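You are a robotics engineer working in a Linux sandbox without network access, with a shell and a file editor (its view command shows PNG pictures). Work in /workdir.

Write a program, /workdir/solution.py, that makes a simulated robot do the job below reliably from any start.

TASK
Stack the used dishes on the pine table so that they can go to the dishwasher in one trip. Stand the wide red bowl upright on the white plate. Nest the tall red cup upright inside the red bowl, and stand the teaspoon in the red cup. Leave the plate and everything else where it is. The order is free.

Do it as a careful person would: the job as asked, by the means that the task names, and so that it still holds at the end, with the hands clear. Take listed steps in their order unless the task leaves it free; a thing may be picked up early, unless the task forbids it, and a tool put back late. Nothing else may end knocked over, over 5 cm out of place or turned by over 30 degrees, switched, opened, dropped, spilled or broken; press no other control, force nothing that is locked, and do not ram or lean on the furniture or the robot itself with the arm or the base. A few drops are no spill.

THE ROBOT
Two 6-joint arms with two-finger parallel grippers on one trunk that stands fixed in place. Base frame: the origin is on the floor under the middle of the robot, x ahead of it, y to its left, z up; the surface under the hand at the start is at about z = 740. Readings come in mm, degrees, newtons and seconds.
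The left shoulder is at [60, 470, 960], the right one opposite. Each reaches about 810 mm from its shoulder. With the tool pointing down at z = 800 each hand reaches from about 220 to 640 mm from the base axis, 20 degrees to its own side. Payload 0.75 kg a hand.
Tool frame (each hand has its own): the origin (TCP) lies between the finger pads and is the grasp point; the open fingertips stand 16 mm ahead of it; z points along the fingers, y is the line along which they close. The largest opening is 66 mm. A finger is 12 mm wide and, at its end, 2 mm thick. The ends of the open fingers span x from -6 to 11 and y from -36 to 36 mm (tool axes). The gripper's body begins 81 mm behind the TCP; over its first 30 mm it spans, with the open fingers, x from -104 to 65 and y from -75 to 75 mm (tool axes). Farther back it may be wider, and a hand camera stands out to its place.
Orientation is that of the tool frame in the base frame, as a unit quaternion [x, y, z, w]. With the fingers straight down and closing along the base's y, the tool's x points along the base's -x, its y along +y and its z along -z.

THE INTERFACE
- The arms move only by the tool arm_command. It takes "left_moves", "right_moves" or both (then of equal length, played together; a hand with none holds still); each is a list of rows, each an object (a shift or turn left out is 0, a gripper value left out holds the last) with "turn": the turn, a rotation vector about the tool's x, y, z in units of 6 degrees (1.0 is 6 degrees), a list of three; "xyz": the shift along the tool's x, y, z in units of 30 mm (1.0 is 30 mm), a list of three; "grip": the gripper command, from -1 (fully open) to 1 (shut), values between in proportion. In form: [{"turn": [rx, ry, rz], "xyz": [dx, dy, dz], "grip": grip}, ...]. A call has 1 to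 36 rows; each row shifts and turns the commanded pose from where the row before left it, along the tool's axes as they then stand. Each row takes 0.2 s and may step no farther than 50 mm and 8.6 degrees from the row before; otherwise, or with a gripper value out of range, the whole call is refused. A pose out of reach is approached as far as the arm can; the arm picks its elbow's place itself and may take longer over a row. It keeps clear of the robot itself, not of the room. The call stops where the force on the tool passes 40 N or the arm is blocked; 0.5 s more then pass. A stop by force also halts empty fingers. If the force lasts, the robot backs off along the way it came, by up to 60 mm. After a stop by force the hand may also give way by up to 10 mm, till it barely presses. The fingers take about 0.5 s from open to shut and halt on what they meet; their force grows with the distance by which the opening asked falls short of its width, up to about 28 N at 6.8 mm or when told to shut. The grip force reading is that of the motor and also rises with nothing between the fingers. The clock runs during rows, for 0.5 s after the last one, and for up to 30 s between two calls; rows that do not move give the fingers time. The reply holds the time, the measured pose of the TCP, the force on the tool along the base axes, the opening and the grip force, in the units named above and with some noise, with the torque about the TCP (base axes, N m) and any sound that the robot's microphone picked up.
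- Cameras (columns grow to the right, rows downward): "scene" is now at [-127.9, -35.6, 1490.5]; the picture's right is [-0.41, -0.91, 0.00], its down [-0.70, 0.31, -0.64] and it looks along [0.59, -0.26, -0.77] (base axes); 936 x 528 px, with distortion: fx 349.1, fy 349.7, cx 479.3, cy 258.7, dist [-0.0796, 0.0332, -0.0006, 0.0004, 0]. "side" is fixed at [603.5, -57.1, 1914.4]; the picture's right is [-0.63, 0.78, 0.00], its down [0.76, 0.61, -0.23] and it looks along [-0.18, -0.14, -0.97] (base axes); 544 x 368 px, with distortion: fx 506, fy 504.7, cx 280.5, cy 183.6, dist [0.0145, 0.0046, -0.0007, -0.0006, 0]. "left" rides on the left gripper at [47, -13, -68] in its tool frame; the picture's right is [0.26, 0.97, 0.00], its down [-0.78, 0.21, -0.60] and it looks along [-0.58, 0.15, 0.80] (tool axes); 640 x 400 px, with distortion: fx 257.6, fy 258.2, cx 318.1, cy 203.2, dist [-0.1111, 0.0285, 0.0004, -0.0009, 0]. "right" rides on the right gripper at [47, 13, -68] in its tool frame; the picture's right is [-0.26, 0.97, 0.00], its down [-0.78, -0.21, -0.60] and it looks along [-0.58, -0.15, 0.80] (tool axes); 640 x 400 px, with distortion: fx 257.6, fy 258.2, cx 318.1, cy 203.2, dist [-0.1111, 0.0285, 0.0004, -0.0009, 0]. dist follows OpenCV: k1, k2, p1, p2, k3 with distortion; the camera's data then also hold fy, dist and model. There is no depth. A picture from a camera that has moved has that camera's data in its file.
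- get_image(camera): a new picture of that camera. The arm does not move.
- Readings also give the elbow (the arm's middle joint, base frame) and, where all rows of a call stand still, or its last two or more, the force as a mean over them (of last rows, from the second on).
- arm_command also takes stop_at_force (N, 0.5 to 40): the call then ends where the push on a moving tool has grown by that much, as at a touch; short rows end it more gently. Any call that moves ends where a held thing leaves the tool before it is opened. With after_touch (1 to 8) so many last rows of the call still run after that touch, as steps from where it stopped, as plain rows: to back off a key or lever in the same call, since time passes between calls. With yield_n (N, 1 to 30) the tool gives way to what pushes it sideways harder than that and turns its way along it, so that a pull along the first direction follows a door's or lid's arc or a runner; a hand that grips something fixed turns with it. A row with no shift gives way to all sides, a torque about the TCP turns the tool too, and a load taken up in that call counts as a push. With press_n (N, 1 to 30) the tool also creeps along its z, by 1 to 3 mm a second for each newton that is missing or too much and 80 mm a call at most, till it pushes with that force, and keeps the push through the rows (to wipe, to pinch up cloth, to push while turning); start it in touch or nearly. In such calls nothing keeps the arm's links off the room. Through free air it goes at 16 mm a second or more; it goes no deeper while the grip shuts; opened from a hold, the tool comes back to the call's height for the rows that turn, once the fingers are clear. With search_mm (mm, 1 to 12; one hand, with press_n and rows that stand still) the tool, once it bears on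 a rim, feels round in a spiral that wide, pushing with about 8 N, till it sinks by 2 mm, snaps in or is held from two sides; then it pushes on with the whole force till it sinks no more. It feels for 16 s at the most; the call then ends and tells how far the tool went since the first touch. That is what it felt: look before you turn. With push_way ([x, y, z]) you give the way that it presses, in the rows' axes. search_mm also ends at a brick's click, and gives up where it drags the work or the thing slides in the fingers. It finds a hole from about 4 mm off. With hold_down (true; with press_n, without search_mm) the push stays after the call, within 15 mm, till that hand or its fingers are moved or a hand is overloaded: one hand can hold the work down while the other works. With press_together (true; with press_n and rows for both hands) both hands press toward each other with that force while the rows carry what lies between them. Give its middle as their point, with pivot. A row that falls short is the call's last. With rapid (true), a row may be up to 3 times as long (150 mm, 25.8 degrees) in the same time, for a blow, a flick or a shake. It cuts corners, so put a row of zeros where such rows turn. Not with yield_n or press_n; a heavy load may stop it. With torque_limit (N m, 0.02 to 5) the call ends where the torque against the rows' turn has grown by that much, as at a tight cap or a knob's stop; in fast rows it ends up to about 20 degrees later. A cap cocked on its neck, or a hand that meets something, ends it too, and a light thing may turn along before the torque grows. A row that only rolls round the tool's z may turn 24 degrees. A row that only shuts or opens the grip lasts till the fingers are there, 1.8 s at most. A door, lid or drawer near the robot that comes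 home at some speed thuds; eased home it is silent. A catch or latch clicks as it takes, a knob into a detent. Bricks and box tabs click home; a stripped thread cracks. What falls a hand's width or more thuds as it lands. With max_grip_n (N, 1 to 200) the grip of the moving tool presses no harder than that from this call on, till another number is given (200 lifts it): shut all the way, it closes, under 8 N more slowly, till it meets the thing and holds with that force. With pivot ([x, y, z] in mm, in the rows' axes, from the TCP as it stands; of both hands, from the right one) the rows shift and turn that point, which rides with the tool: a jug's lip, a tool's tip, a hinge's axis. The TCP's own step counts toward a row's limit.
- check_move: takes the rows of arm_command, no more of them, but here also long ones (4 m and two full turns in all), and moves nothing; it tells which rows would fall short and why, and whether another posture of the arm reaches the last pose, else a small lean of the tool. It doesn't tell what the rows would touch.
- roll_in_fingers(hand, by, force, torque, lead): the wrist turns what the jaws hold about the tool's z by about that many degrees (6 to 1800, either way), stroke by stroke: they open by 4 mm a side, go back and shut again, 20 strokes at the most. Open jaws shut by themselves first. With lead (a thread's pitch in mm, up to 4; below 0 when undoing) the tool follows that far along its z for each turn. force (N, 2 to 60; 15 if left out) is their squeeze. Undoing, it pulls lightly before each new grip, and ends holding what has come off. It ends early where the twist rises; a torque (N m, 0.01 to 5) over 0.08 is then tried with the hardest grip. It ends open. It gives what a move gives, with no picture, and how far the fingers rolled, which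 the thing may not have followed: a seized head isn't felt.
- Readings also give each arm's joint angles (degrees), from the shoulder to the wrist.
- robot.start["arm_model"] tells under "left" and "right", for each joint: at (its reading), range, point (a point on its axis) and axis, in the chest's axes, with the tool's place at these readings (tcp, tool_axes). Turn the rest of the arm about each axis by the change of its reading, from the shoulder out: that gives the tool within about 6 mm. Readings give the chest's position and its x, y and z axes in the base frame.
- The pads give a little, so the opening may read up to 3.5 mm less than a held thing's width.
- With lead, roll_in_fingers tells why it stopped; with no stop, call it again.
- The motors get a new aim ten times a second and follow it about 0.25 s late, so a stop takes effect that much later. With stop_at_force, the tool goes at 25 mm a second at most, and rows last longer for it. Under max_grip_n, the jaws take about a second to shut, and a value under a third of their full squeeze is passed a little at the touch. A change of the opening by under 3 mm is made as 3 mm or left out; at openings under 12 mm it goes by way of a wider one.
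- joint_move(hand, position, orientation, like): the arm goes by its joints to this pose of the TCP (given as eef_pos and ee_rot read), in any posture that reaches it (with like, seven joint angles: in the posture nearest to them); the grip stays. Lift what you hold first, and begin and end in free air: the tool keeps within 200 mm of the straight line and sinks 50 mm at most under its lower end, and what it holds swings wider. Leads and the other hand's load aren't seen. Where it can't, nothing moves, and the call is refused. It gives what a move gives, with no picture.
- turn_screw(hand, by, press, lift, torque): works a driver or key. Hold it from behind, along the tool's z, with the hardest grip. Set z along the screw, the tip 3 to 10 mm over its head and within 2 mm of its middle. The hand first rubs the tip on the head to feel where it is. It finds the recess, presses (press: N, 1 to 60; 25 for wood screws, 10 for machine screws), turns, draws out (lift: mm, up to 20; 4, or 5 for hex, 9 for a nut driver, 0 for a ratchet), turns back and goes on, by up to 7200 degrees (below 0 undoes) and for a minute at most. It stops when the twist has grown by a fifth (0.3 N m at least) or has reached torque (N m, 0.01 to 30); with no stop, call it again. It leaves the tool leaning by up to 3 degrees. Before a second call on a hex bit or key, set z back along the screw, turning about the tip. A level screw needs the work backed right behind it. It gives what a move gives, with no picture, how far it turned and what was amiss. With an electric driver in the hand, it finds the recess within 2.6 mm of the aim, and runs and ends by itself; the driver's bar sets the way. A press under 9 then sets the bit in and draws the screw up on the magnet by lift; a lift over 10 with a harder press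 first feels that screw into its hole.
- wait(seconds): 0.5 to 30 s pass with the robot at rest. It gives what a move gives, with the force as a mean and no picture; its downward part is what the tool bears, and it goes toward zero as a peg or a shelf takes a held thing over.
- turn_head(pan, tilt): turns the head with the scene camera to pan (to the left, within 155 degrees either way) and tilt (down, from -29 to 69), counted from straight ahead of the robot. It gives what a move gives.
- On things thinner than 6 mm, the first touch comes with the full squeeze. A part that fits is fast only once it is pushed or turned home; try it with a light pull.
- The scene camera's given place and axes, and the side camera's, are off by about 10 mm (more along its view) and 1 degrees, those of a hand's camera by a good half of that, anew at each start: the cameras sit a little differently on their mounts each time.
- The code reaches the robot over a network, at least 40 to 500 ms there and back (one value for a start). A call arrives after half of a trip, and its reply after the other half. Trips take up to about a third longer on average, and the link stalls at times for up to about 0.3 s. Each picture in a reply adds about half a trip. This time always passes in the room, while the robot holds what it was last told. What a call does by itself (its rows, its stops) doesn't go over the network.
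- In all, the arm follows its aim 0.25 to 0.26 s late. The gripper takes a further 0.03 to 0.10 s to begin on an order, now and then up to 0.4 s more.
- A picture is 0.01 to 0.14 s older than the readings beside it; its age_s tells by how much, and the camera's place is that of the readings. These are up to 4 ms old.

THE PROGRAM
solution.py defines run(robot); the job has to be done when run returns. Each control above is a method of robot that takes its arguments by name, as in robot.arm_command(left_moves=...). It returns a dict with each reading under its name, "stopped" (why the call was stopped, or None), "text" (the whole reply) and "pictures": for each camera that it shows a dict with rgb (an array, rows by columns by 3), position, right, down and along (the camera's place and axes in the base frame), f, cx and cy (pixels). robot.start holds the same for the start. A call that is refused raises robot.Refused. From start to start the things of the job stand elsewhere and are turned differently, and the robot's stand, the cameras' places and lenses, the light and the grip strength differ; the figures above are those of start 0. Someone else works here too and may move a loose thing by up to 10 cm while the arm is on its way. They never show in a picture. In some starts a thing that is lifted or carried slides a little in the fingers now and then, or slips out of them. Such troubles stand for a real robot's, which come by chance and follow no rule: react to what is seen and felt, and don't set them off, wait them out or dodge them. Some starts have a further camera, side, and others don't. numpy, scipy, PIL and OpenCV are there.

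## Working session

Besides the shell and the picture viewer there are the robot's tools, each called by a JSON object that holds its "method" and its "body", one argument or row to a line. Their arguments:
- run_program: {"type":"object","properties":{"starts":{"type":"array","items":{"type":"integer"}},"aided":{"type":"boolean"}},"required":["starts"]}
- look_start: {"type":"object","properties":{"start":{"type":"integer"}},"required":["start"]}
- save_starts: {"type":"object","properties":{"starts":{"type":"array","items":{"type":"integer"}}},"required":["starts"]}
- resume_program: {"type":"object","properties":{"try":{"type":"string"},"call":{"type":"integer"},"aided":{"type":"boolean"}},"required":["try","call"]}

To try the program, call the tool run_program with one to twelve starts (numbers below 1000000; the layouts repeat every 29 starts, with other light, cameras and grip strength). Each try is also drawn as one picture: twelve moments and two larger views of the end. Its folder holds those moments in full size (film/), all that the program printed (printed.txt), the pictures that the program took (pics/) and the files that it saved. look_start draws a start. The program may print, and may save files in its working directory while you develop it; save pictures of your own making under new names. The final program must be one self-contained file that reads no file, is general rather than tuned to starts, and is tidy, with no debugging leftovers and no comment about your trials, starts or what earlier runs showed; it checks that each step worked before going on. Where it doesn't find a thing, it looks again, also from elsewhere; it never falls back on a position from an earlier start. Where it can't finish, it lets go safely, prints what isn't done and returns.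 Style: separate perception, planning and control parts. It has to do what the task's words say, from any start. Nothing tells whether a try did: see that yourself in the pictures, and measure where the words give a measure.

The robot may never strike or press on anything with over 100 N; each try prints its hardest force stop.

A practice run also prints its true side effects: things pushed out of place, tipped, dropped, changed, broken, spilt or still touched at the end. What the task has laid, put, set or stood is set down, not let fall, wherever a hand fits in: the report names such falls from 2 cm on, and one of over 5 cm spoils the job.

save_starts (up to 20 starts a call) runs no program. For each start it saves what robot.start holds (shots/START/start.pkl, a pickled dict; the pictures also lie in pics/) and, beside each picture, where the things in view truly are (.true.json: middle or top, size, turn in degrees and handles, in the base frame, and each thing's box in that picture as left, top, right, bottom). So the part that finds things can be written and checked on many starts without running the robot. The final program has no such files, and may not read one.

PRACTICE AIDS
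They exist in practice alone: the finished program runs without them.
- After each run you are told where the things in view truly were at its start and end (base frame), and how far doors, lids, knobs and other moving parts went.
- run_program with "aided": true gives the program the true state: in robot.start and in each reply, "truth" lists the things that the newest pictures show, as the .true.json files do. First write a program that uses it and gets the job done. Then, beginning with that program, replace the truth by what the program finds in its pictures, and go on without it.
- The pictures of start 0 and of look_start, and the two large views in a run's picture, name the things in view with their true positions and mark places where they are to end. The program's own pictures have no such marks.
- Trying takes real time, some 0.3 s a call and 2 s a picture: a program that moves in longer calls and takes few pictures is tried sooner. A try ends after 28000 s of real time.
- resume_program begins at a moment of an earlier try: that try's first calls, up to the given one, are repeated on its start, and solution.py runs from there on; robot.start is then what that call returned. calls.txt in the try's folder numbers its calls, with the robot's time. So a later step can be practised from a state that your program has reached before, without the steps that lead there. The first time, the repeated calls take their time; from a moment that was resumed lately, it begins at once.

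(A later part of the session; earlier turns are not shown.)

```bash
cd /workdir; cat src/p5_job.py
```

```text
# ======================================================================================
# The job
# ======================================================================================

ROUNDS = 20  # the most steps that are tried, repeats included
SPOON_SEEN = 0.28  # the least likeness that counts as a sight of the spoon
STEPS = {BOWL: "standing the bowl on the plate", CUP: "nesting the cup upright in the bowl"}
LAST_GAP = 11.0  # at this height over its seat a dish is centred for the last time


class Job:
    def __init__(self, robot):
        self.body = Body(robot)
        self.rig, self.arms = self.body.rig, self.body.arms
        self.planner = Planner(self.rig)
        self.scene = Scene()
        self.load = None
        self.table_votes, self.table = 0, None
        self.refuted = []  # poses at which a close look showed no spoon
        self.head = None  # where the scene camera is, once the cameras are calibrated
        self.spoon_let_go = False

    def work(self):
        """Look, do the next step that is not done, and so on until all are done."""
        setbacks = 0
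        for _ in range(ROUNDS):
            self.planner.variety = min(3.0 * max(setbacks - 1, 0), 9)
            try:
                self.withdraw()
                if self.head is None:
                    self.calibrate()
                views = self.survey()
                if not self.scene.seated(BOWL):
                    self.move_dish(BOWL)
                elif not self.scene.seated(CUP):
                    self.move_dish(CUP)
                elif self.locate_spoon(views):
                    self.move_spoon()
                else:
                    self.withdraw()
                    print("Done: the bowl is on the plate, the cup in the bowl and the spoon in the cup.")
                    return
                setbacks = 0
            except (Trouble, self.body.robot.Refused) as trouble:
                print(f"Trying again: {trouble}")
                setbacks += 1
        self.give_up()

    def give_up(self):
        for attempt in range(4):
            try:
                if attempt and self.load:
                    self.let_go()
                self.withdraw()
                break
            except (Trouble, self.body.robot.Refused) as trouble:
                print(f"Could not withdraw: {trouble}")
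        missing = [step for shape, step in STEPS.items() if not self.scene.seated(shape)]
        print("Not done: " + "; ".join(missing + ["standing the spoon in the cup."]))

    def let_go(self):
        """Lower what is held straight down until it rests on something, and open the hand."""
        arm = self.arms[self.load.side]
        for _ in range(15):
            if arm.touch_down() < 5:
                break
        arm.grip(OPENING[CUP])
        self.load = None

    # ---- Holding ---------------------------------------------------------------------

    def take_hold(self, load):
        """Shut the fingers; unless they plainly meet a rim or a handle, open them again on the spot."""
        arm = self.arms[load.side]
        opening, self.load = arm.opening, load
        arm.grip(0)
        if not arm.pinches() or arm.opening > THICKEST:
            arm.grip(opening)
            self.load = None
            raise Trouble(f"the {load.side} hand has no good grip")

    def holds(self):
        """Whether the load is in the hand. A thin thing may sink into the pads, so in doubt the cameras decide."""
        shape, arm = self.load.shape, self.arms[self.load.side]
        if arm.pinches():
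            return True
        if shape is None:
            return find_held_spoon(self.look(), arm.pose, self.load.grip)[1] > 2 * SPOON_SEEN
        return shape in self.see_dishes(self.look()) and shape.distance(carry(self.load.grip, PINCH[None]))[0] < 6

    def check_hold(self):
        if not self.holds():
            raise Trouble(f"the {self.load.side} hand has lost its load")

    # ---- Moving about ----------------------------------------------------------------

    def travel(self, side, joints, pace=FAST, load=None):
        arm = self.arms[side]
        start = arm.command - arm.trim
        if not np.allclose(joints, start, atol=1):
            path = self.planner.travel(side, start, joints, self.scene, arm.opening, self.arms[other_side(side)].joints, load)
            arm.trim = SAG
            arm.follow(path, pace)
        if load is None:
            arm.renew_command()

    def withdraw(self):
        """Set down whatever is held and bring both arms home with open hands, the lower one first."""
        self.part_hands()
        if self.load and (self.load.shape is None or self.holds()):  # the spoon may be there unseen
            self.put_aside()
        self.load = None
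        for side in sorted(SIDES, key=lambda side: self.arms[side].pose[2, 3]):
            self.travel(side, self.planner.home(side))
            if self.arms[side].opening < FULL_OPENING - 3:
                self.arms[side].grip(FULL_OPENING)

    def part_hands(self):
        """If the hands are close together, draw back each one that holds nothing."""
        for side, arm in self.arms.items():
            if self.planner.apart(side, arm.joints, self.arms[other_side(side)].joints) < 25:
                if not (self.load and self.load.side == side):
                    arm.back_off()

    def watch(self, plan, target, start):
        """Bring the free hand to where it sees the place of the work."""
        side = other_side(plan.side)
        sweep = np.r_[[self.arms[plan.side].joints], plan.sweep[::3], plan.sweep[-1:]]
        self.travel(side, self.planner.lookout(side, self.arms[side].joints, target, sweep, self.scene, self.head, [target, start]))

    # ---- Looking ---------------------------------------------------------------------

    def look(self, cameras=("scene", *SIDES)):
        return [self.body.look(camera) for camera in cameras]

    def see_dishes(self, views, needed=(), insist=True):
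        """Bring the dishes in the scene up to date; the needed ones should be in sight."""
        held = None
        if self.load and self.load.shape:
            tool = self.arms[self.load.side].pose
            held = Dish(self.load.shape, tool @ inverse(self.load.grip), (6, 6, 5))
        found = find_dishes(self.rig, views, self.scene.dishes, held, needed)
        self.scene.dishes.update(found)
        if held and held.shape in found:
            self.load.grip = inverse(found[held.shape].pose) @ self.arms[self.load.side].pose
        for shape in needed:
            if insist and shape not in found:
                raise Trouble(f"the {shape.name} is not in sight")
        return found

    def calibrate(self):
        """Learn where the hands and cameras truly are, from several views of the dishes."""
        for pan in (0, 25, -25):
            self.body.turn_head(pan, HEAD_TILT)
            overview = self.body.look("scene")
            if len(self.see_dishes([overview])) == 3:
                break
        if len(self.scene.dishes) < 2:
            raise Trouble("the dishes are not in sight")
        middle = np.mean([dish.foot for dish in self.scene.dishes.values()], 0) + 40 * Z
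        views = [overview]
        for side, arm in self.arms.items():
            used = []
            for _ in range(3):
                if used:
                    self.travel(side, self.planner.new_viewpoint(side, middle, used, self.scene, self.arms[other_side(side)].joints))
                used.append(arm.joints)
                views.append(self.body.look(side))
                displacement, contrast = find_mount(views[-1], arm.kinematics.forward(arm.joints), arm.opening)
                if contrast > 0.35:
                    self.rig.learn_mount(side, displacement)
                dishes = list(self.scene.dishes.values())
                fitted, _ = self.rig.fit([overview, views[-1]], dishes, True, [np.zeros(3), self.rig.aim(views[-1], dishes)])
                self.scene.dishes = {dish.shape: dish for dish in fitted}
            self.travel(side, self.planner.home(side))
        for view in views:
            self.rig.place(view)
        self.table_votes = witnesses(views[1:], FLOOR_PLAN, self.scene.dishes.values())
        self.head = overview.eye

    def other_views(self):
        """Fresh views from other places, one after the other; both hands stay at home between them."""
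        middle = np.array([450, 0, TABLE_Z + 40])
        used = {side: [self.planner.home(side)] for side in SIDES}
        for side, across in zip(SIDES * 3, (150, -150, -50, 50, 300, -300)):
            used[side].append(self.planner.new_viewpoint(side, middle + across * Y, used[side], self.scene,
                                                         self.arms[other_side(side)].joints))
            self.travel(side, used[side][-1])
            view = self.body.look(side)
            self.travel(side, self.planner.home(side))
            yield view

    def survey(self):
        """Find the dishes, the table and the other things on it. Returns the views."""
        views = self.look()
        elsewhere = self.other_views()
        while len(self.see_dishes(views, (PLATE, BOWL, CUP), insist=False)) < 3:
            views.append(next(elsewhere, None))
            if views[-1] is None:
                raise Trouble("not all dishes are in sight")
        dishes = self.scene.dishes.values()
        self.table_votes = self.table_votes + witnesses(views, FLOOR_PLAN, dishes)
        self.table = find_table(*self.table_votes)
        self.scene.clutter = find_clutter(views, self.table, dishes)
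        self.scene.spots = FLOOR_PLAN[::4, ::4][(self.table[::4, ::4] > 110) & (FLOOR_PLAN[::4, ::4, 0] < 650)]
        return views

    def locate_spoon(self, views):
        """Find the spoon. Returns true if it lies on the table, false if it stands in the cup."""
        if self.spoon_let_go and self.spoon_stands():
            return False
        self.spoon_let_go = False
        elsewhere = self.other_views()
        while views[-1] is not None:
            self.scene.spoon, score = find_spoon(views, self.table, self.refuted)
            if score > 2.1 * SPOON_SEEN:
                return True
            if len(views) == 3 and self.spoon_stands():
                return False
            views.append(next(elsewhere, None))
        raise Trouble("the spoon is not in sight")

    def spoon_stands(self):
        """Look into the cup from above."""
        for side, joints in self.planner.views_into(self.scene.dishes[CUP], self.scene):
            self.travel(side, joints)
            views = self.look(("scene", side))
            cup = self.see_dishes(views, [CUP])[CUP]
            self.travel(side, self.planner.home(side))
            cover = floor_cover(views[1], cup)
            if cover is not None and cover > 0.1:
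                return True
        return False

    # ---- Dishes ----------------------------------------------------------------------

    def move_dish(self, shape):
        if shape is BOWL and self.scene.rests_in(CUP, BOWL):
            return self.move_aside(CUP)
        dish, seat = self.scene.dishes[shape], self.scene.seat(shape)
        plan = self.planner.dish_transfer(dish, seat, self.scene)
        if plan is None:
            return self.move_aside(shape)
        self.watch(plan, seat + 0.6 * shape.height * Z, dish.foot + 40 * Z)
        self.take_dish(shape, plan)
        self.seat_dish(shape, plan.goal @ plan.grip)

    def move_aside(self, shape):
        """Stand a dish on the table where either hand can take it."""
        dish = self.scene.dishes[shape]
        spots = self.planner.free_spots(shape, self.scene.without(shape), 40)[::5]
        plan = self.planner.dish_transfer(dish, spots, self.scene)
        if plan is None:
            raise Trouble(f"no hand can take the {shape.name}")
        self.watch(plan, plan.goal[:3, 3] + 0.6 * shape.height * Z, dish.foot + 40 * Z)
        self.take_dish(shape, plan)
        self.stand_dish(plan.goal[:3, 3], plan.goal @ plan.grip)

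    def take_dish(self, shape, plan):
        arm, pose = self.arms[plan.side], self.scene.dishes[shape].pose

        def checked(tolerance):
            dish = self.see_dishes(self.look(("scene", plan.side)), [shape])[shape]
            if dish.moved_from(pose) > tolerance:
                raise Trouble(f"the {shape.name} has moved")
            return dish.pose

        self.travel(plan.side, self.rig.joints_for(plan.side, pose @ plan.standoff))
        pose = checked(20)
        arm.grip(OPENING[shape])
        arm.reach(pose @ plan.standoff, tolerance=4)
        arm.reach(pose @ plan.grip, tolerance=3.5)
        pose = checked(10)
        arm.settle(pose @ plan.grip, tolerance=3)
        self.take_hold(Load(plan.side, shape, inverse(pose) @ arm.pose))
        arm.reach(shift(20 * Z) @ arm.pose, tolerance=6)

    def carry_dish(self, pose):
        arm, other = self.arms[self.load.side], self.arms[other_side(self.load.side)]
        start = arm.pose @ inverse(self.load.grip)
        arm.follow(self.planner.carry_route(self.load, start, pose, self.scene, other.joints), STEADY)

    def seat_dish(self, shape, aim):
        """Carry the held dish over its support, looking again at every stop, and set it down."""
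        support, arm = SUPPORT[shape], self.arms[self.load.side]
        for stop in range(10):
            self.check_hold()
            dish = self.see_dishes(self.look(), [shape, support])[shape]
            if support in SUPPORT and not self.scene.seated(support):
                raise Trouble(f"the {support.name} has left its place")
            seat = self.scene.seat(shape)
            aside, height = np.hypot(*(dish.foot - seat)[:2]), (dish.foot - seat)[2]
            far = aside > 18 or dish.tilt > 15
            goal = self.planner.dish_landing(self.load, seat, self.scene, aim, HOVER[shape] if far else 0)
            aim = goal @ self.load.grip
            if far:
                self.carry_dish(shift(HOVER[shape] * Z) @ goal)
            elif height > LAST_GAP + 6 or max(aside, dish.tilt) > 1.5 + 0.1 * PLAY[shape] + 0.3 * max(stop - 4, 0):
                if height > 3 * LAST_GAP:
                    arm.reach(shift(height * Z) @ aim, tolerance=4)
                arm.reach(shift(max(height / 4, LAST_GAP) * Z) @ aim, tolerance=1.5)
            elif support is PLATE:
                return self.set_dish_down(goal)
            else:  # a press on the bowl's sloping wall would tip it
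                arm.reach(shift(min(2 + 2 * aside - height, 0) * Z) @ arm.pose, CREEP, tries=2)
                return self.release_dish()
        raise Trouble(f"the {shape.name} does not come to rest over the {support.name}")

    def set_dish_down(self, goal):
        """Lower the held dish by feel onto something flat."""
        shape, arm = self.load.shape, self.arms[self.load.side]
        for slack in (4, 6, 9):
            arm.touch_down()
            self.check_hold()
            dish = self.see_dishes(self.look(), [shape])[shape]
            if dish.foot[2] - goal[2, 3] < slack:
                return self.release_dish()
        raise Trouble(f"the {shape.name} does not go down")

    def release_dish(self):
        shape, grip, arm = self.load.shape, self.load.grip, self.arms[self.load.side]
        arm.grip(OPENING[shape])
        self.load = None
        arm.rise_to(arm.pose @ inverse(grip) @ shift(APPROACH * rim_way(shape, grip)) @ grip)

    def put_aside(self):
        """Set the held thing down on a free part of the table."""
        side, shape, arm = self.load.side, self.load.shape, self.arms[self.load.side]
        self.travel(other_side(side), self.planner.home(other_side(side)))
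        if shape:
            return self.stand_dish(self.planner.free_spots(shape, self.scene.without(shape), 60), arm.pose)
        goal = self.planner.table_landing(self.load, self.scene, arm.pose)
        if goal is None:
            raise Trouble(f"the {side} hand cannot lay the spoon down")
        self.lay_spoon(goal)

    def stand_dish(self, spots, aim):
        """Stand the held dish on the table, at the spot that keeps the tool nearest to its aim."""
        shape, arm = self.load.shape, self.arms[self.load.side]
        for height in (30, 10):
            self.check_hold()
            self.see_dishes(self.look(), [shape], insist=False)
            goal = self.planner.dish_landing(self.load, spots, self.scene, aim, height)
            aim = goal @ self.load.grip
            if height > 10:
                self.carry_dish(shift(height * Z) @ goal)
            arm.reach(shift(height * Z) @ aim, tolerance=3)
        self.set_dish_down(goal)

    # ---- The spoon -------------------------------------------------------------------

    def move_spoon(self):
        insertions = {side: self.planner.insertions(side, self.scene) for side in SIDES}
        plan = self.planner.spoon_pickup(self.scene, insertions)
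        if plan is not None:
            self.take_spoon(plan)
            onward = self.hand_over(insertions[other_side(plan.side)])
            self.watch(onward, self.scene.dishes[CUP].foot + CUP.height * Z, self.scene.dishes[CUP].foot + 240 * Z)
            self.stand_spoon(onward.goal)
            return
        plan = self.planner.spoon_relocation(self.scene, insertions)
        if plan is None:
            self.refuted.append(self.scene.spoon)
            raise Trouble("no hand can take the spoon")
        self.take_spoon(plan)
        self.lay_spoon(plan.goal)

    def take_spoon(self, plan):
        arm = self.arms[plan.side]
        self.travel(plan.side, self.rig.joints_for(plan.side, self.scene.spoon @ plan.standoff))
        views = self.look([plan.side])
        pose, score = refine_spoon(views, self.scene.spoon, 21)
        if score < max(SPOON_SEEN, refine_spoon(views, turned_round(self.scene.spoon), 21)[1]):
            self.refuted.append(self.scene.spoon)
            raise Trouble("the spoon does not lie as it seemed to")
        if self.planner.table_merit(plan.side, (pose @ plan.grip)[None], self.scene) < -4:
            raise Trouble("the spoon has moved")
        arm.grip(40)
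        arm.reach(shift(14 * Z) @ pose @ plan.grip, tolerance=3)
        pose, score = refine_spoon(self.look([plan.side]), pose, 3)
        if score < SPOON_SEEN / 2:
            raise Trouble("the spoon has moved")
        arm.grip(SPOON_OPENING)
        arm.reach(shift(8 * Z) @ pose @ plan.grip, tolerance=3)
        arm.touch_down()
        arm.ease_off()
        self.take_hold(Load(plan.side, None, plan.grip))
        arm.line(shift(45 * Z) @ arm.pose, SLOW)
        self.check_hold()

    def carry_spoon(self, pose):
        side = self.load.side
        self.travel(side, self.rig.joints_for(side, pose @ self.load.grip), STEADY, self.load)

    def lay_spoon(self, goal):
        arm, grip = self.arms[self.load.side], self.load.grip
        self.carry_spoon(shift(45 * Z) @ goal)
        arm.reach(shift(12 * Z) @ goal @ grip, tolerance=4)
        arm.touch_down()
        arm.ease_off()
        arm.grip(SPOON_OPENING)
        self.load = None
        arm.rise_to(shift(50 * Z) @ arm.pose)

    def see_spoon(self, views, grips):
        """The way in which the hand is seen to hold the spoon, given the likely ways."""
        seen, score = max((find_held_spoon(views, self.arms[self.load.side].pose, grip) for grip in grips), key=lambda fit: fit[1])
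        return seen if score > SPOON_SEEN else grips[0]

    def hand_over(self, insertions):
        """Pass the spoon to the other hand, which takes it by the handle. Returns that hand's plan."""
        giver, taker = self.arms[self.load.side], self.arms[other_side(self.load.side)]
        grips = [self.load.grip] if giver.opening > EDGEWISE else [rolled(self.load.grip, angle) for angle in (90, -90)]
        self.load.grip = grips[0]
        pose, plan = self.planner.handover(self.load, giver.pose @ inverse(self.load.grip), insertions, self.scene)
        if plan is None:
            raise Trouble("the spoon cannot be handed over")
        self.carry_spoon(pose)
        self.check_hold()
        taker.grip(HANDOVER_OPENING)
        self.travel(taker.side, self.rig.joints_for(taker.side, giver.pose @ inverse(self.load.grip) @ plan.standoff))
        self.check_hold()
        self.load.grip = self.see_spoon(self.look(), grips)
        pose = giver.pose @ inverse(self.load.grip)
        taker.reach(pose @ plan.standoff, tolerance=4)
        taker.reach(pose @ plan.grip, tolerance=2.5)
        taker.grip(0)
        if not (taker.pinches() and taker.opening < THICKEST):
            raise Trouble(f"the {taker.side} hand has missed the handle")
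        self.load = Load(taker.side, None, inverse(pose) @ taker.pose)
        giver.back_off()
        self.check_hold()
        self.load.grip = self.see_spoon(self.look(), [self.load.grip])
        return plan

    def spoon_landing(self):
        """Look at the cup and at how the spoon hangs. Returns its grip and where to let it go."""
        side, arm = self.load.side, self.arms[self.load.side]
        views = self.look()
        self.see_dishes(views, [CUP])
        if not (self.scene.seated(BOWL) and self.scene.seated(CUP)):
            raise Trouble("the stack has been disturbed")
        for grip in (self.see_spoon([view for view in views if view.camera != side], [self.load.grip]), self.load.grip):
            goal = self.planner.cup_landing(replace(self.load, grip=grip), self.scene, arm.pose)
            if goal is not None:
                return grip, goal
        raise Trouble(f"the {side} hand cannot bring the spoon into the cup")

    def stand_spoon(self, goal):
        """Carry the held spoon over the cup, centre its tip, and lower it in."""
        arm = self.arms[self.load.side]
        self.carry_spoon(over_cup(self.scene.dishes[CUP], goal))
        for _ in range(5):
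            self.check_hold()
            grip, goal = self.spoon_landing()
            hover = over_cup(self.scene.dishes[CUP], goal) @ grip
            miss = np.linalg.norm(np.subtract(*carry(np.array([hover, arm.pose]) @ inverse(grip), SPOON_TIP[None])))
            if miss > 40:
                self.carry_spoon(hover @ inverse(self.load.grip))
                continue
            arm.reach(hover, tolerance=3)
            if miss < 14:
                break
        else:
            raise Trouble("the spoon does not come to rest over the cup")
        self.check_hold()
        self.spoon_let_go = True
        arm.reach(shift(20 * Z) @ goal @ grip, tolerance=2.5)
        arm.reach(goal @ grip, CREEP, tries=2)
        self.check_hold()
        arm.grip(SPOON_RELEASE)
        self.load = None
        arm.rise_to(shift(60 * Z) @ arm.pose)


def run(robot):
    Job(robot).work()
```

{"method": "resume_program", "body": {
  "try": "028_start13",
  "call": 124,
  "aided": true
}}

```text
start 13: the program ran to its end; ended at 241 s after 63 calls; force stops 0; side effects: none; picture: runs/029_start13/film.png
truly, at the start (base frame, mm): red bowl middle [663.0, -194.0, 785.0], turned -97.0 degrees; side plate middle [473.0, 6.0, 750.0], turned 85.0 degrees; red cup middle [354.0, -186.0, 813.0], turned -115.0 degrees; teaspoon middle [588.0, 218.0, 747.0], turned -54.0 degrees
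truly, at the end (base frame, mm): red bowl middle [477.0, 9.0, 791.0], turned -89.0 degrees; side plate middle [473.0, 6.0, 750.0], turned 85.0 degrees; red cup middle [477.0, 9.0, 839.0], turned -94.0 degrees; teaspoon middle [588.0, 222.0, 747.0], turned -33.0 degrees; sponge middle [859.0, -67.0, 756.0]
CRASH Traceback (most recent call last):
  File "solution.py", line 2154, in run
    try: _run(robot)
         ~~~~^^^^^^^
  File "solution.py", line 2059, in run
    Job(robot).work()
    ~~~~~~~~~~~~~~~^^
  File "solution.py", line 2071, in work
    grip = min((g for _, g in picks), key=lambda g: self.planner.swing('left', arm.pose, (self.scene.spoon @ g)[None])[0])
ValueError: min() iterable argument is empty
```

```bash
cd /workdir; cat src/p3_planning.py
```

```text
# ======================================================================================
# Planning
# ======================================================================================

OPENING = {BOWL: 44.0, CUP: 36.0}
GRIP_DEPTH = {BOWL: 16.0, CUP: 22.0}  # how far the TCP goes below the rim
SPOON_OPENING, HANDOVER_OPENING, SPOON_RELEASE = 26.0, 40.0, 16.0
SPOON_SLANTS = (-12, -6, 0, 6)  # in the cup; below zero its tip comes under the hand
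APPROACH = 72.0  # how far from a grasp the hand stops to look
HOVER = {shape: support.height - SEAT[shape] + 25 for shape, support in SUPPORT.items()}  # over its seat, a dish is clear


def rim_grips(shape, most):
    """Tool poses, in a dish's frame, that pinch its rim at +x, and how far each leans along the rim.

    Each goes as deep as the inner finger has room for.
    """
    flip, lean = grid([-90, 90], span(most, 15)).T
    height = shape.height - np.arange(GRIP_DEPTH[shape], -5, -2.0)[:, None]
    wall = shift((shape.radius(height) - WALL / 2)[..., None] * X + height[..., None] * Z) \
        @ turn(Y, 180 + np.degrees(np.arctan(shape.slope(height))))
    grips = wall @ turn(Z, flip) @ turn(Y, lean) @ shift(-PAD_X * X)
    room = shape.distance(carry(grips, finger_points(OPENING[shape], 1.5))).min(-1)
    return grips[np.argmax(np.minimum(room, 5), 0), np.arange(len(lean))], np.abs(lean)


def rim_way(shape, grip):
    """The direction, in a dish's frame, in which the hand slides up the wall and off the rim."""
    return unit(unit(grip[..., :3, 3] * [1, 1, 0]) * shape.slope(shape.height - GRIP_DEPTH[shape]) + Z)


def neck_grips(hold, leans, rolls):
    """Tool poses, in the spoon's frame, that straddle its neck with a fingertip on the table.

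    The pads meet at hold from the handle's end; the tool leans along the handle and rolls round it.
    """
    flip, lean, roll = grid([0, 180], leans, rolls).T
    tool = shift(spoon_axis(hold)) @ turn(X, roll) @ turn(Y, 180 - lean) @ turn(Z, flip) @ shift([-PAD_X, 0, -FINGER[0, 0]])
    lowest = carry(tool, finger_points(SPOON_OPENING))[..., 2].min(1)
    tool = turn(X, roll) @ shift((lowest / -np.cos(np.radians(roll)))[:, None] * Z) @ turn(X, -roll) @ tool
    return shift((hold - carry(tool, PINCH[None])[:, 0, :1]) * X) @ tool


def handle_grips(hold, leans):
    """Tool poses, in the spoon's frame, that take the handle by its faces from behind its end."""
    flip, lean = grid([-90, 90], leans).T
    rise = angle_between(spoon_axis(hold + 12) - spoon_axis(hold - 12), X)
    return shift(spoon_axis(hold)) @ turn(Y, -rise) @ turn(Z, lean) @ turn(Y, 90) @ turn(Z, flip) @ shift(-PINCH)


# Only the arched neck can be taken well from the table, and only a grip on the handle reaches into the cup.
NECK, HANDLE = 76.0, 21.0
NECK_GRIPS = neck_grips(NECK, span(45, 7.5), span(24, 8))
OFFERING_GRIPS = neck_grips(NECK, np.arange(-45, 16, 7.5), span(24, 8))  # these leave the handle free
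HANDLE_GRIPS = handle_grips(HANDLE, span(40, 20))


def rolled(grip, angle):
    """A grip on the neck after the spoon has rolled between the pads."""
    return twist_about(spoon_axis(NECK), np.r_[angle * X, 0, 0, 0]) @ grip


def hands_gap(giving, taking):
    """The least distance between two hands at these tool poses."""
    def balls(tool):
        hand = np.r_[HAND_BALLS, as_balls(finger_points(HANDOVER_OPENING, 12))]
        return carry(tool, hand[:, :3]), hand[:, 3]

    (a, a_radii), (b, b_radii) = balls(giving), balls(taking)
    return (np.linalg.norm(a[:, None] - b[..., None, :, :], axis=-1) - a_radii[:, None] - b_radii).min((-1, -2))


def spoon_in_cup(grip, slant):
    """The pose, in the cup's frame, at which a hanging spoon is best let go, and how far it then falls."""
    along = unit(SPOON_TIP - carry(grip, PINCH[None])[0])
    across = unit(np.cross(along, grip[:3, 2] + 0.01 * grip[:3, 0]))
    at_tip = shift(SPOON_TIP)
    at_tip[:3, :3] = np.c_[along, across, np.cross(along, across)]
    offset, fall = grid(span(16, 2), np.arange(8, 41, 2)).T
    poses = shift(np.c_[offset, 0 * fall, CUP.floor_height + fall]) @ turn(Y, 90 + slant) @ inverse(at_tip)
    spoon = carry(poses, spoon_points())
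    wall = CUP.radius(spoon[..., 2]) - WALL - np.hypot(spoon[..., 0], spoon[..., 1])
    hand = CUP.distance(carry(poses @ grip, finger_points(SPOON_RELEASE, 1.5)))
    room = np.minimum(wall.min(-1) - 2, hand.min(-1))
    best = np.argmax(np.where(np.abs(offset) < 9 + abs(slant), np.minimum(room, 4) * 20 + 0.3 * room - fall, -np.inf))
    return poses[best], fall[best] if room[best] > 2.5 else np.inf


def over_cup(cup, goals):
    """The poses from which the spoon is lowered to the goals, with its tip over the cup's middle."""
    return shift(cup.foot + (CUP.height + 30) * Z - carry(goals, SPOON_TIP[None])[..., 0, :]) @ goals


@dataclass
class Transfer:
    """How one hand takes a thing and sets it down. Tool poses are in the thing's frame."""

    side: str
    grip: np.ndarray
    standoff: np.ndarray
    goal: np.ndarray  # the thing's pose at the end
    sweep: np.ndarray  # joint angles that the arm passes on the way
    merit: float


class Planner:
    """Finds grasps, viewpoints and routes that the arms can reach and that touch nothing."""

    EASY_LOW, EASY_HIGH = np.array([-170, -98, 36, -168, 10, -168]), np.array([170, 64, 150, 168, 120, 168])

    def __init__(self, rig):
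        self.rig = rig
        self.variety = 0.0  # how far choices stray from the best, so that what has failed is not repeated
        self.random = np.random.default_rng(0)

    def vary(self, scores):
        return scores + self.variety * self.random.standard_normal(np.shape(scores))

    def ease(self, joints):
        """By how many degrees joint angles keep within the range where the arm moves well."""
        return np.nan_to_num(np.minimum(joints - self.EASY_LOW, self.EASY_HIGH - joints).min(-1), nan=-99)

    def hull(self, side, joints):
        """Balls that cover an arm with its hand."""
        balls = np.r_[HAND_BALLS, [[0, y, z, 24] for y in (-36, 0, 36) for z in (-5, -45)]]
        hand = as_balls(carry(self.rig.hand_pose(side, joints), balls[:, :3]), balls[:, 3])
        return np.concatenate([hand, self.rig.kinematics[side].links(joints)], -2)

    def apart(self, side, joints, other_joints):
        """Least distance from an arm to the other one in any of its postures."""
        other = self.hull(other_side(side), np.atleast_2d(other_joints)).reshape(-1, 4)
        balls = np.nan_to_num(self.hull(side, joints))
        distance, nearest = cKDTree(other[:, :3]).query(balls[..., :3])
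        return (distance - balls[..., 3] - other[nearest, 3]).min(-1)

    def room(self, side, joints, scene, opening=None, load=None):
        """Clearance of an arm from the trunk, the table and the scene, with its fingers and load if given."""
        tool = self.rig.hand_pose(side, joints)
        hand = HAND_BALLS if opening is None else np.r_[HAND_BALLS, as_balls(finger_points(opening))]
        hand = as_balls(carry(tool, hand[:, :3]), hand[:, 3])
        held = [as_balls(load.points(tool))] if load else []
        balls = np.concatenate([hand, *held, self.rig.kinematics[side].links(joints)[..., 3:, :]], -2)
        return np.nan_to_num(np.min([(hand[..., 0] - hand[..., 3]).min(-1) - TRUNK_FRONT,
                                     (balls[..., 2] - balls[..., 3]).min(-1) - TABLE_Z, scene.clearance(balls)], 0))

    def merit(self, side, poses, scene, opening, held=None):
        """How good it is to work at each pose of the tool; below zero it is not possible.

        The fingers may touch the dish that is given as held, or without one the table, but nothing else.
        """
        joints = self.rig.joints_for(side, poses)
        merit = np.minimum(self.ease(joints), 25)
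        fit = merit > 0
        points = carry(poses[fit], finger_points(opening))
        fingers = scene.without(held).clearance(as_balls(points))
        if held is not None:
            fingers = np.minimum(fingers, points[..., 2].min(-1) - TABLE_Z)
        merit[fit] = np.minimum(merit[fit], np.minimum(self.room(side, joints[fit], scene) - 8, 2 * (fingers - 3)))
        return merit

    def route(self, side, poses, scene, opening, load=None, other_joints=None, margin=35):
        """Joint angles along the poses, raised where something is in the way; None if there is no way."""
        lifts = np.arange(0, 301, 20.0)
        joints = self.rig.joints_for(side, shift(lifts[:, None, None] * Z) @ poses)
        room = self.room(side, joints, scene, opening, load)
        if other_joints is not None:
            room = np.minimum(room, self.apart(side, joints, other_joints))
        ease = self.ease(joints)
        free = (ease > min(ease[0, 0], 0) - 5) & (room >= margin)
        if not free.any(0).all():
            return None
        covered = np.r_[0, np.cumsum(np.linalg.norm(np.diff(poses[:, :2, 3], axis=0), axis=1))]
        needed = lifts[np.argmax(free, 0)]
        levels = np.ceil((needed - 0.7 * np.abs(covered[:, None] - covered)).max(1) / 20).astype(int)
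        levels, columns = np.minimum(levels, (free * np.arange(len(lifts))[:, None]).max(0)), np.arange(len(poses))
        if not free[levels, columns].all():
            return None
        path = np.r_[joints[:levels[0], 0], joints[levels, columns], joints[:levels[-1], -1][::-1]]
        return path if np.abs(np.diff(path, axis=0)).max() < 25 else None

    def travel(self, side, start, end, scene, opening, other_joints=None, load=None):
        """A way from one posture to another, for an empty hand or for one that holds the spoon."""
        for margin, vias in product((45, 25, 3), ([], [self.home(side)])):
            corners = np.array([start, *vias, end])
            joints = resample(corners, np.linspace(0, 1, len(corners)), np.linspace(0, 1, 41))
            path = self.route(side, self.rig.hand_pose(side, joints), scene, opening, load, other_joints, margin)
            if path is not None:
                return path
        return None

    def carry_route(self, load, start, end, scene, other_joints=None):
        """A low way from one pose of a held dish to another."""
        poses = blend(start, end, np.linspace(0, 1, 31)) @ load.grip
        return self.route(load.side, poses, scene.without(load.shape), 0, load, other_joints, margin=22)

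    # ---- Looking ---------------------------------------------------------------------

    def looking_at(self, side, target, heading, tilt, roll, distance):
        """Joint angles that put the target in the camera's clear view, just over the fingertips."""
        sign = 1 if side == "right" else -1
        sight = [47, 13 * sign, -68] + np.asarray(distance)[..., None] * unit(np.array([-0.3, -0.12 * sign, 0.95]))
        return self.rig.joints_for(side, shift(target) @ turn(Z, heading) @ turn(Y, 180 - np.asarray(tilt))
                                   @ turn(Z, roll) @ shift(-sight))

    def home(self, side):
        """A posture beside the work, from which the hand's camera sees the table."""
        sign = 1 if side == "right" else -1
        return self.rig.kinematics[side].solve(shift([320, -430 * sign, 1090]) @ turn(Z, 80 * sign) @ turn(Y, 160))

    def viewpoints(self, side, target, distances, scene, other_joints, tilts=(0, 15, 30, 45, 60), rolls=span(60, 30)):
        """Free postures from which a hand's camera sees the target, and where it then is."""
        joints = self.looking_at(side, target, *grid(np.arange(0, 360, 20), tilts, rolls, distances).T)
        joints = joints[self.ease(joints) > 10]
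        joints = joints[self.room(side, joints, scene, FULL_OPENING) > 55]
        joints = joints[self.apart(side, joints, other_joints) > 60]
        return joints, carry(self.rig.hand_pose(side, joints), np.array([[47, 0, -68]]))[:, 0]

    def unblocked(self, side, joints, eyes, target):
        """How far an arm keeps from the lines of sight to the target; joints or eyes may be many."""
        hull = self.hull(side, joints)[..., None, :]
        sight = eyes[..., None, None, :] + np.linspace(0, 0.9, 20)[:, None] * (target - eyes)[..., None, None, :]
        return (np.linalg.norm(sight - hull[..., :3], axis=-1) - hull[..., 3]).min((-1, -2))

    def lookout(self, side, joints, target, sweep, scene, head, spots):
        """A posture that shows the target from the side, clear of the other arm's sweep and of the head's view."""
        options, eyes = self.viewpoints(side, target, (320, 400, 480, 560), scene, sweep, tilts=(30, 45, 60))
        if not len(options):
            return self.home(side)
        score = (np.minimum(self.unblocked(other_side(side), sweep[-1], eyes, target), 50)
                 + 0.4 * sum(np.minimum(self.unblocked(side, options, head, spot), 60) for spot in spots)
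                 - np.abs(60 - angle_between(eyes - target, Z)) - 0.08 * np.linalg.norm(eyes - target, axis=1)
                 - 0.05 * np.abs(options - joints).sum(1))
        return options[np.argmax(self.vary(score))]

    def new_viewpoint(self, side, target, used, scene, other_joints):
        """A posture that shows the target and is as unlike the used ones as can be."""
        options, _ = self.viewpoints(side, target, (380, 460), scene, other_joints)
        options = options[(np.abs(options[:, 3]) < 70) & (np.abs(options[:, 5]) < 110)
                          & (self.rig.hand_pose(side, options)[:, 2, 3] > TABLE_Z + 240)]
        if not len(options):
            return self.home(side)
        novelty = np.linalg.norm((options[:, None] - np.array(used)) * [1, 1, 1, 0.7, 1, 0.3], axis=-1).min(1)
        return options[np.argmax(self.vary(novelty))]

    def views_into(self, cup, scene):
        """For each hand that has one, the posture that best shows the inside of the cup; best first."""
        mouth = cup.foot + CUP.height * Z
        found = []
        for side in SIDES:
            options, eyes = self.viewpoints(side, mouth, (160, 190, 220), scene, self.home(other_side(side)),
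                                            tilts=np.arange(0, 46, 7.5), rolls=span(180, 20))
            cost = angle_between(eyes - mouth, Z) + 0.03 * self.vary(np.abs(options - self.home(side))).sum(1)
            if len(options):
                found.append((cost.min(), side, options[np.argmin(cost)]))
        return [(side, joints) for _, side, joints in sorted(found, key=lambda option: option[0])]

    # ---- Dishes ----------------------------------------------------------------------

    def dish_transfer(self, dish, goals, scene):
        """The best way for one hand to take a dish by its rim and stand it at one of the goals, if any."""
        grips, leans = rim_grips(dish.shape, 45 if dish.tilt < 40 else 60)
        depths = dish.shape.height - grips[:, 2, 3]
        standoffs = shift(APPROACH * rim_way(dish.shape, grips)) @ grips
        spins = turn(Z, np.arange(0, 360, 15.0))
        starts = dish.pose @ spins
        ends = (shift(np.atleast_2d(goals))[:, None] @ spins).reshape(-1, 4, 4)
        swing = np.degrees(np.arccos(np.clip((np.einsum("aij,bij->ab", starts[:, :3, :3], ends[:, :3, :3]) - 1) / 2, -1, 1)))
        uphill = np.clip(starts[:, 2, 0] / 0.3, -1, 1)  # in a leaning dish, what it holds lies on the low side
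        rest = scene.without(dish.shape)

        def merits(side, poses, scene, *tools):
            return np.min([self.merit(side, poses[:, None] @ tool, scene, OPENING[dish.shape], dish.shape)
                           for tool in (grips, standoffs, *tools)], 0)

        options = []
        for side in SIDES:
            table = np.minimum(merits(side, starts, scene)[:, None],
                               merits(side, ends, rest, shift(HOVER[dish.shape] * Z) @ grips)[None])
            taste = self.vary(12 * uphill)[:, None, None] - 0.04 * swing[..., None] - 0.2 * leans + 0.8 * depths
            score = np.where(table > 0, 0.3 * table + np.minimum(table, 10) + taste, -99)
            options += [(score.flat[k], side, *np.unravel_index(k, score.shape))
                        for k in np.argsort(-score, axis=None)[:12] if score.flat[k] > -99]
        for score, side, a, b, g in sorted(options, reverse=True):
            sweep = self.carry_route(Load(side, dish.shape, grips[g]), starts[a], ends[b], scene)
            if sweep is not None:
                return Transfer(side, spins[a] @ grips[g], spins[a] @ standoffs[g], ends[b] @ inverse(spins[a]), sweep, score)
        return None

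    def dish_landing(self, load, goals, scene, aim, lift):
        """The best upright pose at one of the goals for a held dish that comes from lift above, with the tool near its aim."""
        side, shape, grip, scene = load.side, load.shape, load.grip, scene.without(load.shape)
        ends = (shift(np.atleast_2d(goals))[:, None] @ turn(Z, np.arange(0, 360, 5.0))).reshape(-1, 4, 4)
        merit = self.merit(side, ends @ grip, scene, OPENING[shape], shape)
        above = self.ease(self.rig.joints_for(side, shift(lift * Z) @ ends @ grip))
        change = inverse(aim) @ ends @ grip
        effort = 0.03 * np.linalg.norm(change[:, :3, 3], axis=1) + 0.1 * np.linalg.norm(rotvec_of(change), axis=1)
        if merit.max() <= 0:
            raise Trouble(f"the {side} hand cannot set the {shape.name} down there")
        return ends[np.argmax(np.where(merit > 0, np.minimum(merit, 8) + np.clip(above, -25, 0) - effort, -np.inf))]

    def free_spots(self, shape, scene, count):
        """Places on the table where a dish can stand, first those that both hands reach best."""
        spots = scene.spots[scene.clearance(as_balls(carry(shift(scene.spots), shape.skin()))) > 40]
        return spots[np.argsort(np.linalg.norm(spots[:, :2] - [420, 0], axis=1))[:count]]

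    # ---- The spoon -------------------------------------------------------------------

    def table_merit(self, side, poses, scene):
        """The merit of tool poses with the fingertips on the table, and of the way down to them."""
        return np.minimum(*(self.merit(side, shift(height * Z) @ poses, scene, SPOON_OPENING) for height in (0, 45)))

    def cup_merit(self, side, grip, scene, most_fall=17):
        """Poses at which the spoon may be let go in the cup, and their merits."""
        cup = scene.dishes[CUP]
        insides, falls = map(np.array, zip(*(spoon_in_cup(grip, slant) for slant in SPOON_SLANTS)))
        goals = cup.pose @ turn(Z, np.arange(0, 360, 15.0))[:, None] @ insides
        merit = np.min([self.merit(side, poses @ grip, scene, SPOON_RELEASE, CUP)
                        for poses in (goals, shift(60 * Z) @ goals, over_cup(cup, goals))], 0)
        taste = -0.7 * falls - 0.3 * np.abs(SPOON_SLANTS)
        return goals.reshape(-1, 4, 4), np.where((merit > 0) & (falls < most_fall), np.minimum(merit, 20) + taste, -99).ravel()

    def insertions(self, side, scene):
        """The handle grips with which a hand can stand the spoon in the cup, as (grip, best goal, merit)."""
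        options = [(grip, *self.cup_merit(side, grip, scene)) for grip in HANDLE_GRIPS]
        return [(grip, goals[np.argmax(merits)], merits.max()) for grip, goals, merits in options if merits.max() > -99]

    def swing(self, side, start, ends):
        """How far the joints turn in all from one pose of the tool to each of the others."""
        return np.nan_to_num(np.abs(self.rig.joints_for(side, ends) - self.rig.joints_for(side, start)).sum(-1))

    def spoon_route(self, load, start, end, scene):
        return self.travel(load.side, *self.rig.joints_for(load.side, np.array([start, end]) @ load.grip),
                           scene, SPOON_RELEASE, load=load)

    def handover(self, load, start, insertions, scene):
        """Where, low over the bare table, and how the other hand best takes over a spoon that is held by its neck."""
        giver, taker = load.side, other_side(load.side)
        spots = scene.spots[scene.clearance(as_balls(scene.spots[:, None] + 20 * Z)) > 100]
        spots = spots[np.argsort(np.linalg.norm(spots[:, :2] - [430, 0], axis=1))[:60:3]]
        height, heading, pitch, roll = grid([110, 170], np.arange(0, 360, 30), [0, 25, 50], span(45, 45)).T
        poses = shift(spots[:, None] + height[:, None] * Z) @ turn(Z, heading) @ turn(Y, pitch) @ turn(X, roll) @ shift(-SPOON_MIDDLE)
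        taste = np.tile(-0.02 * height + 0.05 * pitch - 0.05 * np.abs(roll), len(spots))

        def comfort(side, tools):
            """How well an arm reaches the tool poses, and the poses from which it comes."""
            joints = self.rig.joints_for(side, tools[:, None] @ shift(np.outer([0, -APPROACH], Z)))
            comfort = np.minimum(self.ease(joints).min(1), 22)
            comfort[comfort > 0] = np.minimum(comfort[comfort > 0], self.room(side, joints[comfort > 0], scene).min(1) - 25)
            return comfort

        poses = poses.reshape(-1, 4, 4)
        giving = comfort(giver, poses @ load.grip)
        poses, taste = poses[giving > 5], (taste + giving - 0.02 * self.swing(giver, start @ load.grip, poses @ load.grip))[giving > 5]
        options = []
        for grip, goal, merit in insertions:
            gap = hands_gap(load.grip, grip)
            if gap > 18 and len(poses):
                taking = comfort(taker, poses @ grip)
                scores = self.vary(taste + taking + merit + 0.3 * gap - 0.02 * self.swing(taker, goal @ grip, poses @ grip))
                scores[taking < 5] = -np.inf
                options += [(scores[k], grip, goal, poses[k]) for k in np.argsort(-scores)[:4] if taking[k] > 5]
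        for score, grip, goal, pose in sorted(options, key=lambda option: -option[0])[:20]:
            standoff = grip @ shift(-APPROACH * Z)
            ways = (self.spoon_route(load, start, pose, scene),
                    self.travel(taker, self.home(taker), self.rig.joints_for(taker, pose @ standoff), scene,
                                HANDOVER_OPENING, self.rig.joints_for(giver, pose @ load.grip)),
                    self.spoon_route(Load(taker, None, grip), pose, over_cup(scene.dishes[CUP], goal), scene))
            if all(way is not None for way in ways):
                return pose, Transfer(taker, grip, standoff, goal, np.r_[ways[2], [self.rig.joints_for(taker, goal @ grip)]], score)
        return None, None

    def picks(self, side, scene, grips=NECK_GRIPS):
        """The few best ways for a hand to take the spoon from the table, as (merit, grip)."""
        merits = self.table_merit(side, scene.spoon @ grips, scene)
        taste = -0.6 * np.abs(90 - angle_between(grips[:, :3, 1], Z)) - 0.1 * angle_between(grips[:, :3, 2], -Z)
        scores = np.where(merits > 0, np.minimum(merits, 15) + self.vary(taste), -np.inf)
        return [(scores[k], grips[k]) for k in np.argsort(-scores)[:4] if merits[k] > 0]

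    def spoon_pickup(self, scene, insertions):
        """The best way for a hand to take the spoon from the table and offer it to the other one."""
        best = None
        for side in SIDES:
            for merit, grip in self.picks(side, scene, OFFERING_GRIPS) if insertions[other_side(side)] else []:
                pose, onward = self.handover(Load(side, None, grip), scene.spoon, insertions[other_side(side)], scene)
                if onward is not None and (best is None or merit + onward.merit > best.merit):
                    best = Transfer(side, grip, shift(45 * Z) @ grip, pose, None, merit + onward.merit)
        return best

    def spoon_relocation(self, scene, insertions):
        """A way to lay the spoon elsewhere, so that a hand can then take it and offer it to the other one."""
        goals = lying_spoon(np.concatenate([np.c_[scene.spots[:, :2], np.full(len(scene.spots), heading)]
                                            for heading in range(0, 360, 20)]))
        goals = goals[scene.clearance(as_balls(carry(goals, spoon_points()))) > 35]
        onward = np.full(len(goals), -99.0)
        for side, grip in product(SIDES, neck_grips(NECK, [-15, 0], [0])):
            if insertions[other_side(side)]:
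                onward = np.maximum(onward, np.minimum(self.table_merit(side, goals @ grip, scene), 18))
        goals, onward = goals[onward > 8], onward[onward > 8]
        options = []
        for side in SIDES:
            for merit, grip in self.picks(side, scene):
                merits = self.table_merit(side, goals @ grip, scene)
                scores = merit + np.minimum(merits, 15) + onward - 0.02 * self.swing(side, scene.spoon @ grip, goals @ grip)
                options += [(scores[k], side, grip, goals[k]) for k in np.argsort(-scores)[:5] if merits[k] > 0]
        for score, side, grip, goal in sorted(options, key=lambda option: -option[0])[:20]:
            if self.spoon_route(Load(side, None, grip), scene.spoon, shift(45 * Z) @ goal, scene) is not None:
                return Transfer(side, grip, shift(45 * Z) @ grip, goal, None, score)
        return None

    def _nearest(self, load, goals, merits, start):
        """The best of the goals for a spoon that is already in the hand, if any will do."""
        scores = np.where(merits > -99, merits - 0.4 * self.swing(load.side, start, goals @ load.grip), -np.inf)
        return goals[np.argmax(scores)] if merits.max(initial=-99) > -99 else None

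    def cup_landing(self, load, scene, start):
        return self._nearest(load, *self.cup_merit(load.side, load.grip, scene, most_fall=33), start)

    def table_landing(self, load, scene, start):
        """A pose in which a held spoon, or a fingertip, rests on the bare table, with the spoon as low as can be."""
        heading, pitch, roll = grid(np.arange(0, 360, 30), np.arange(0, 46, 15), [0, 90, 270]).T
        turns = turn(Z, heading) @ turn(Y, pitch) @ turn(X, roll) @ shift(-SPOON_MIDDLE)
        lowest = carry(turns, np.r_[spoon_points(), carry(load.grip, finger_points(SPOON_OPENING))])[..., 2].min(1)
        spots = scene.spots[scene.clearance(as_balls(scene.spots[:, None] + 20 * Z)) > 100][::3]
        goals = (shift(spots[:, None] - lowest[:, None] * Z) @ turns).reshape(-1, 4, 4)
        merits = self.table_merit(load.side, goals @ load.grip, scene)
        return self._nearest(load, goals, np.where(merits > 0, 3000 + merits + 20 * np.tile(lowest, len(spots)), -99), start)
```

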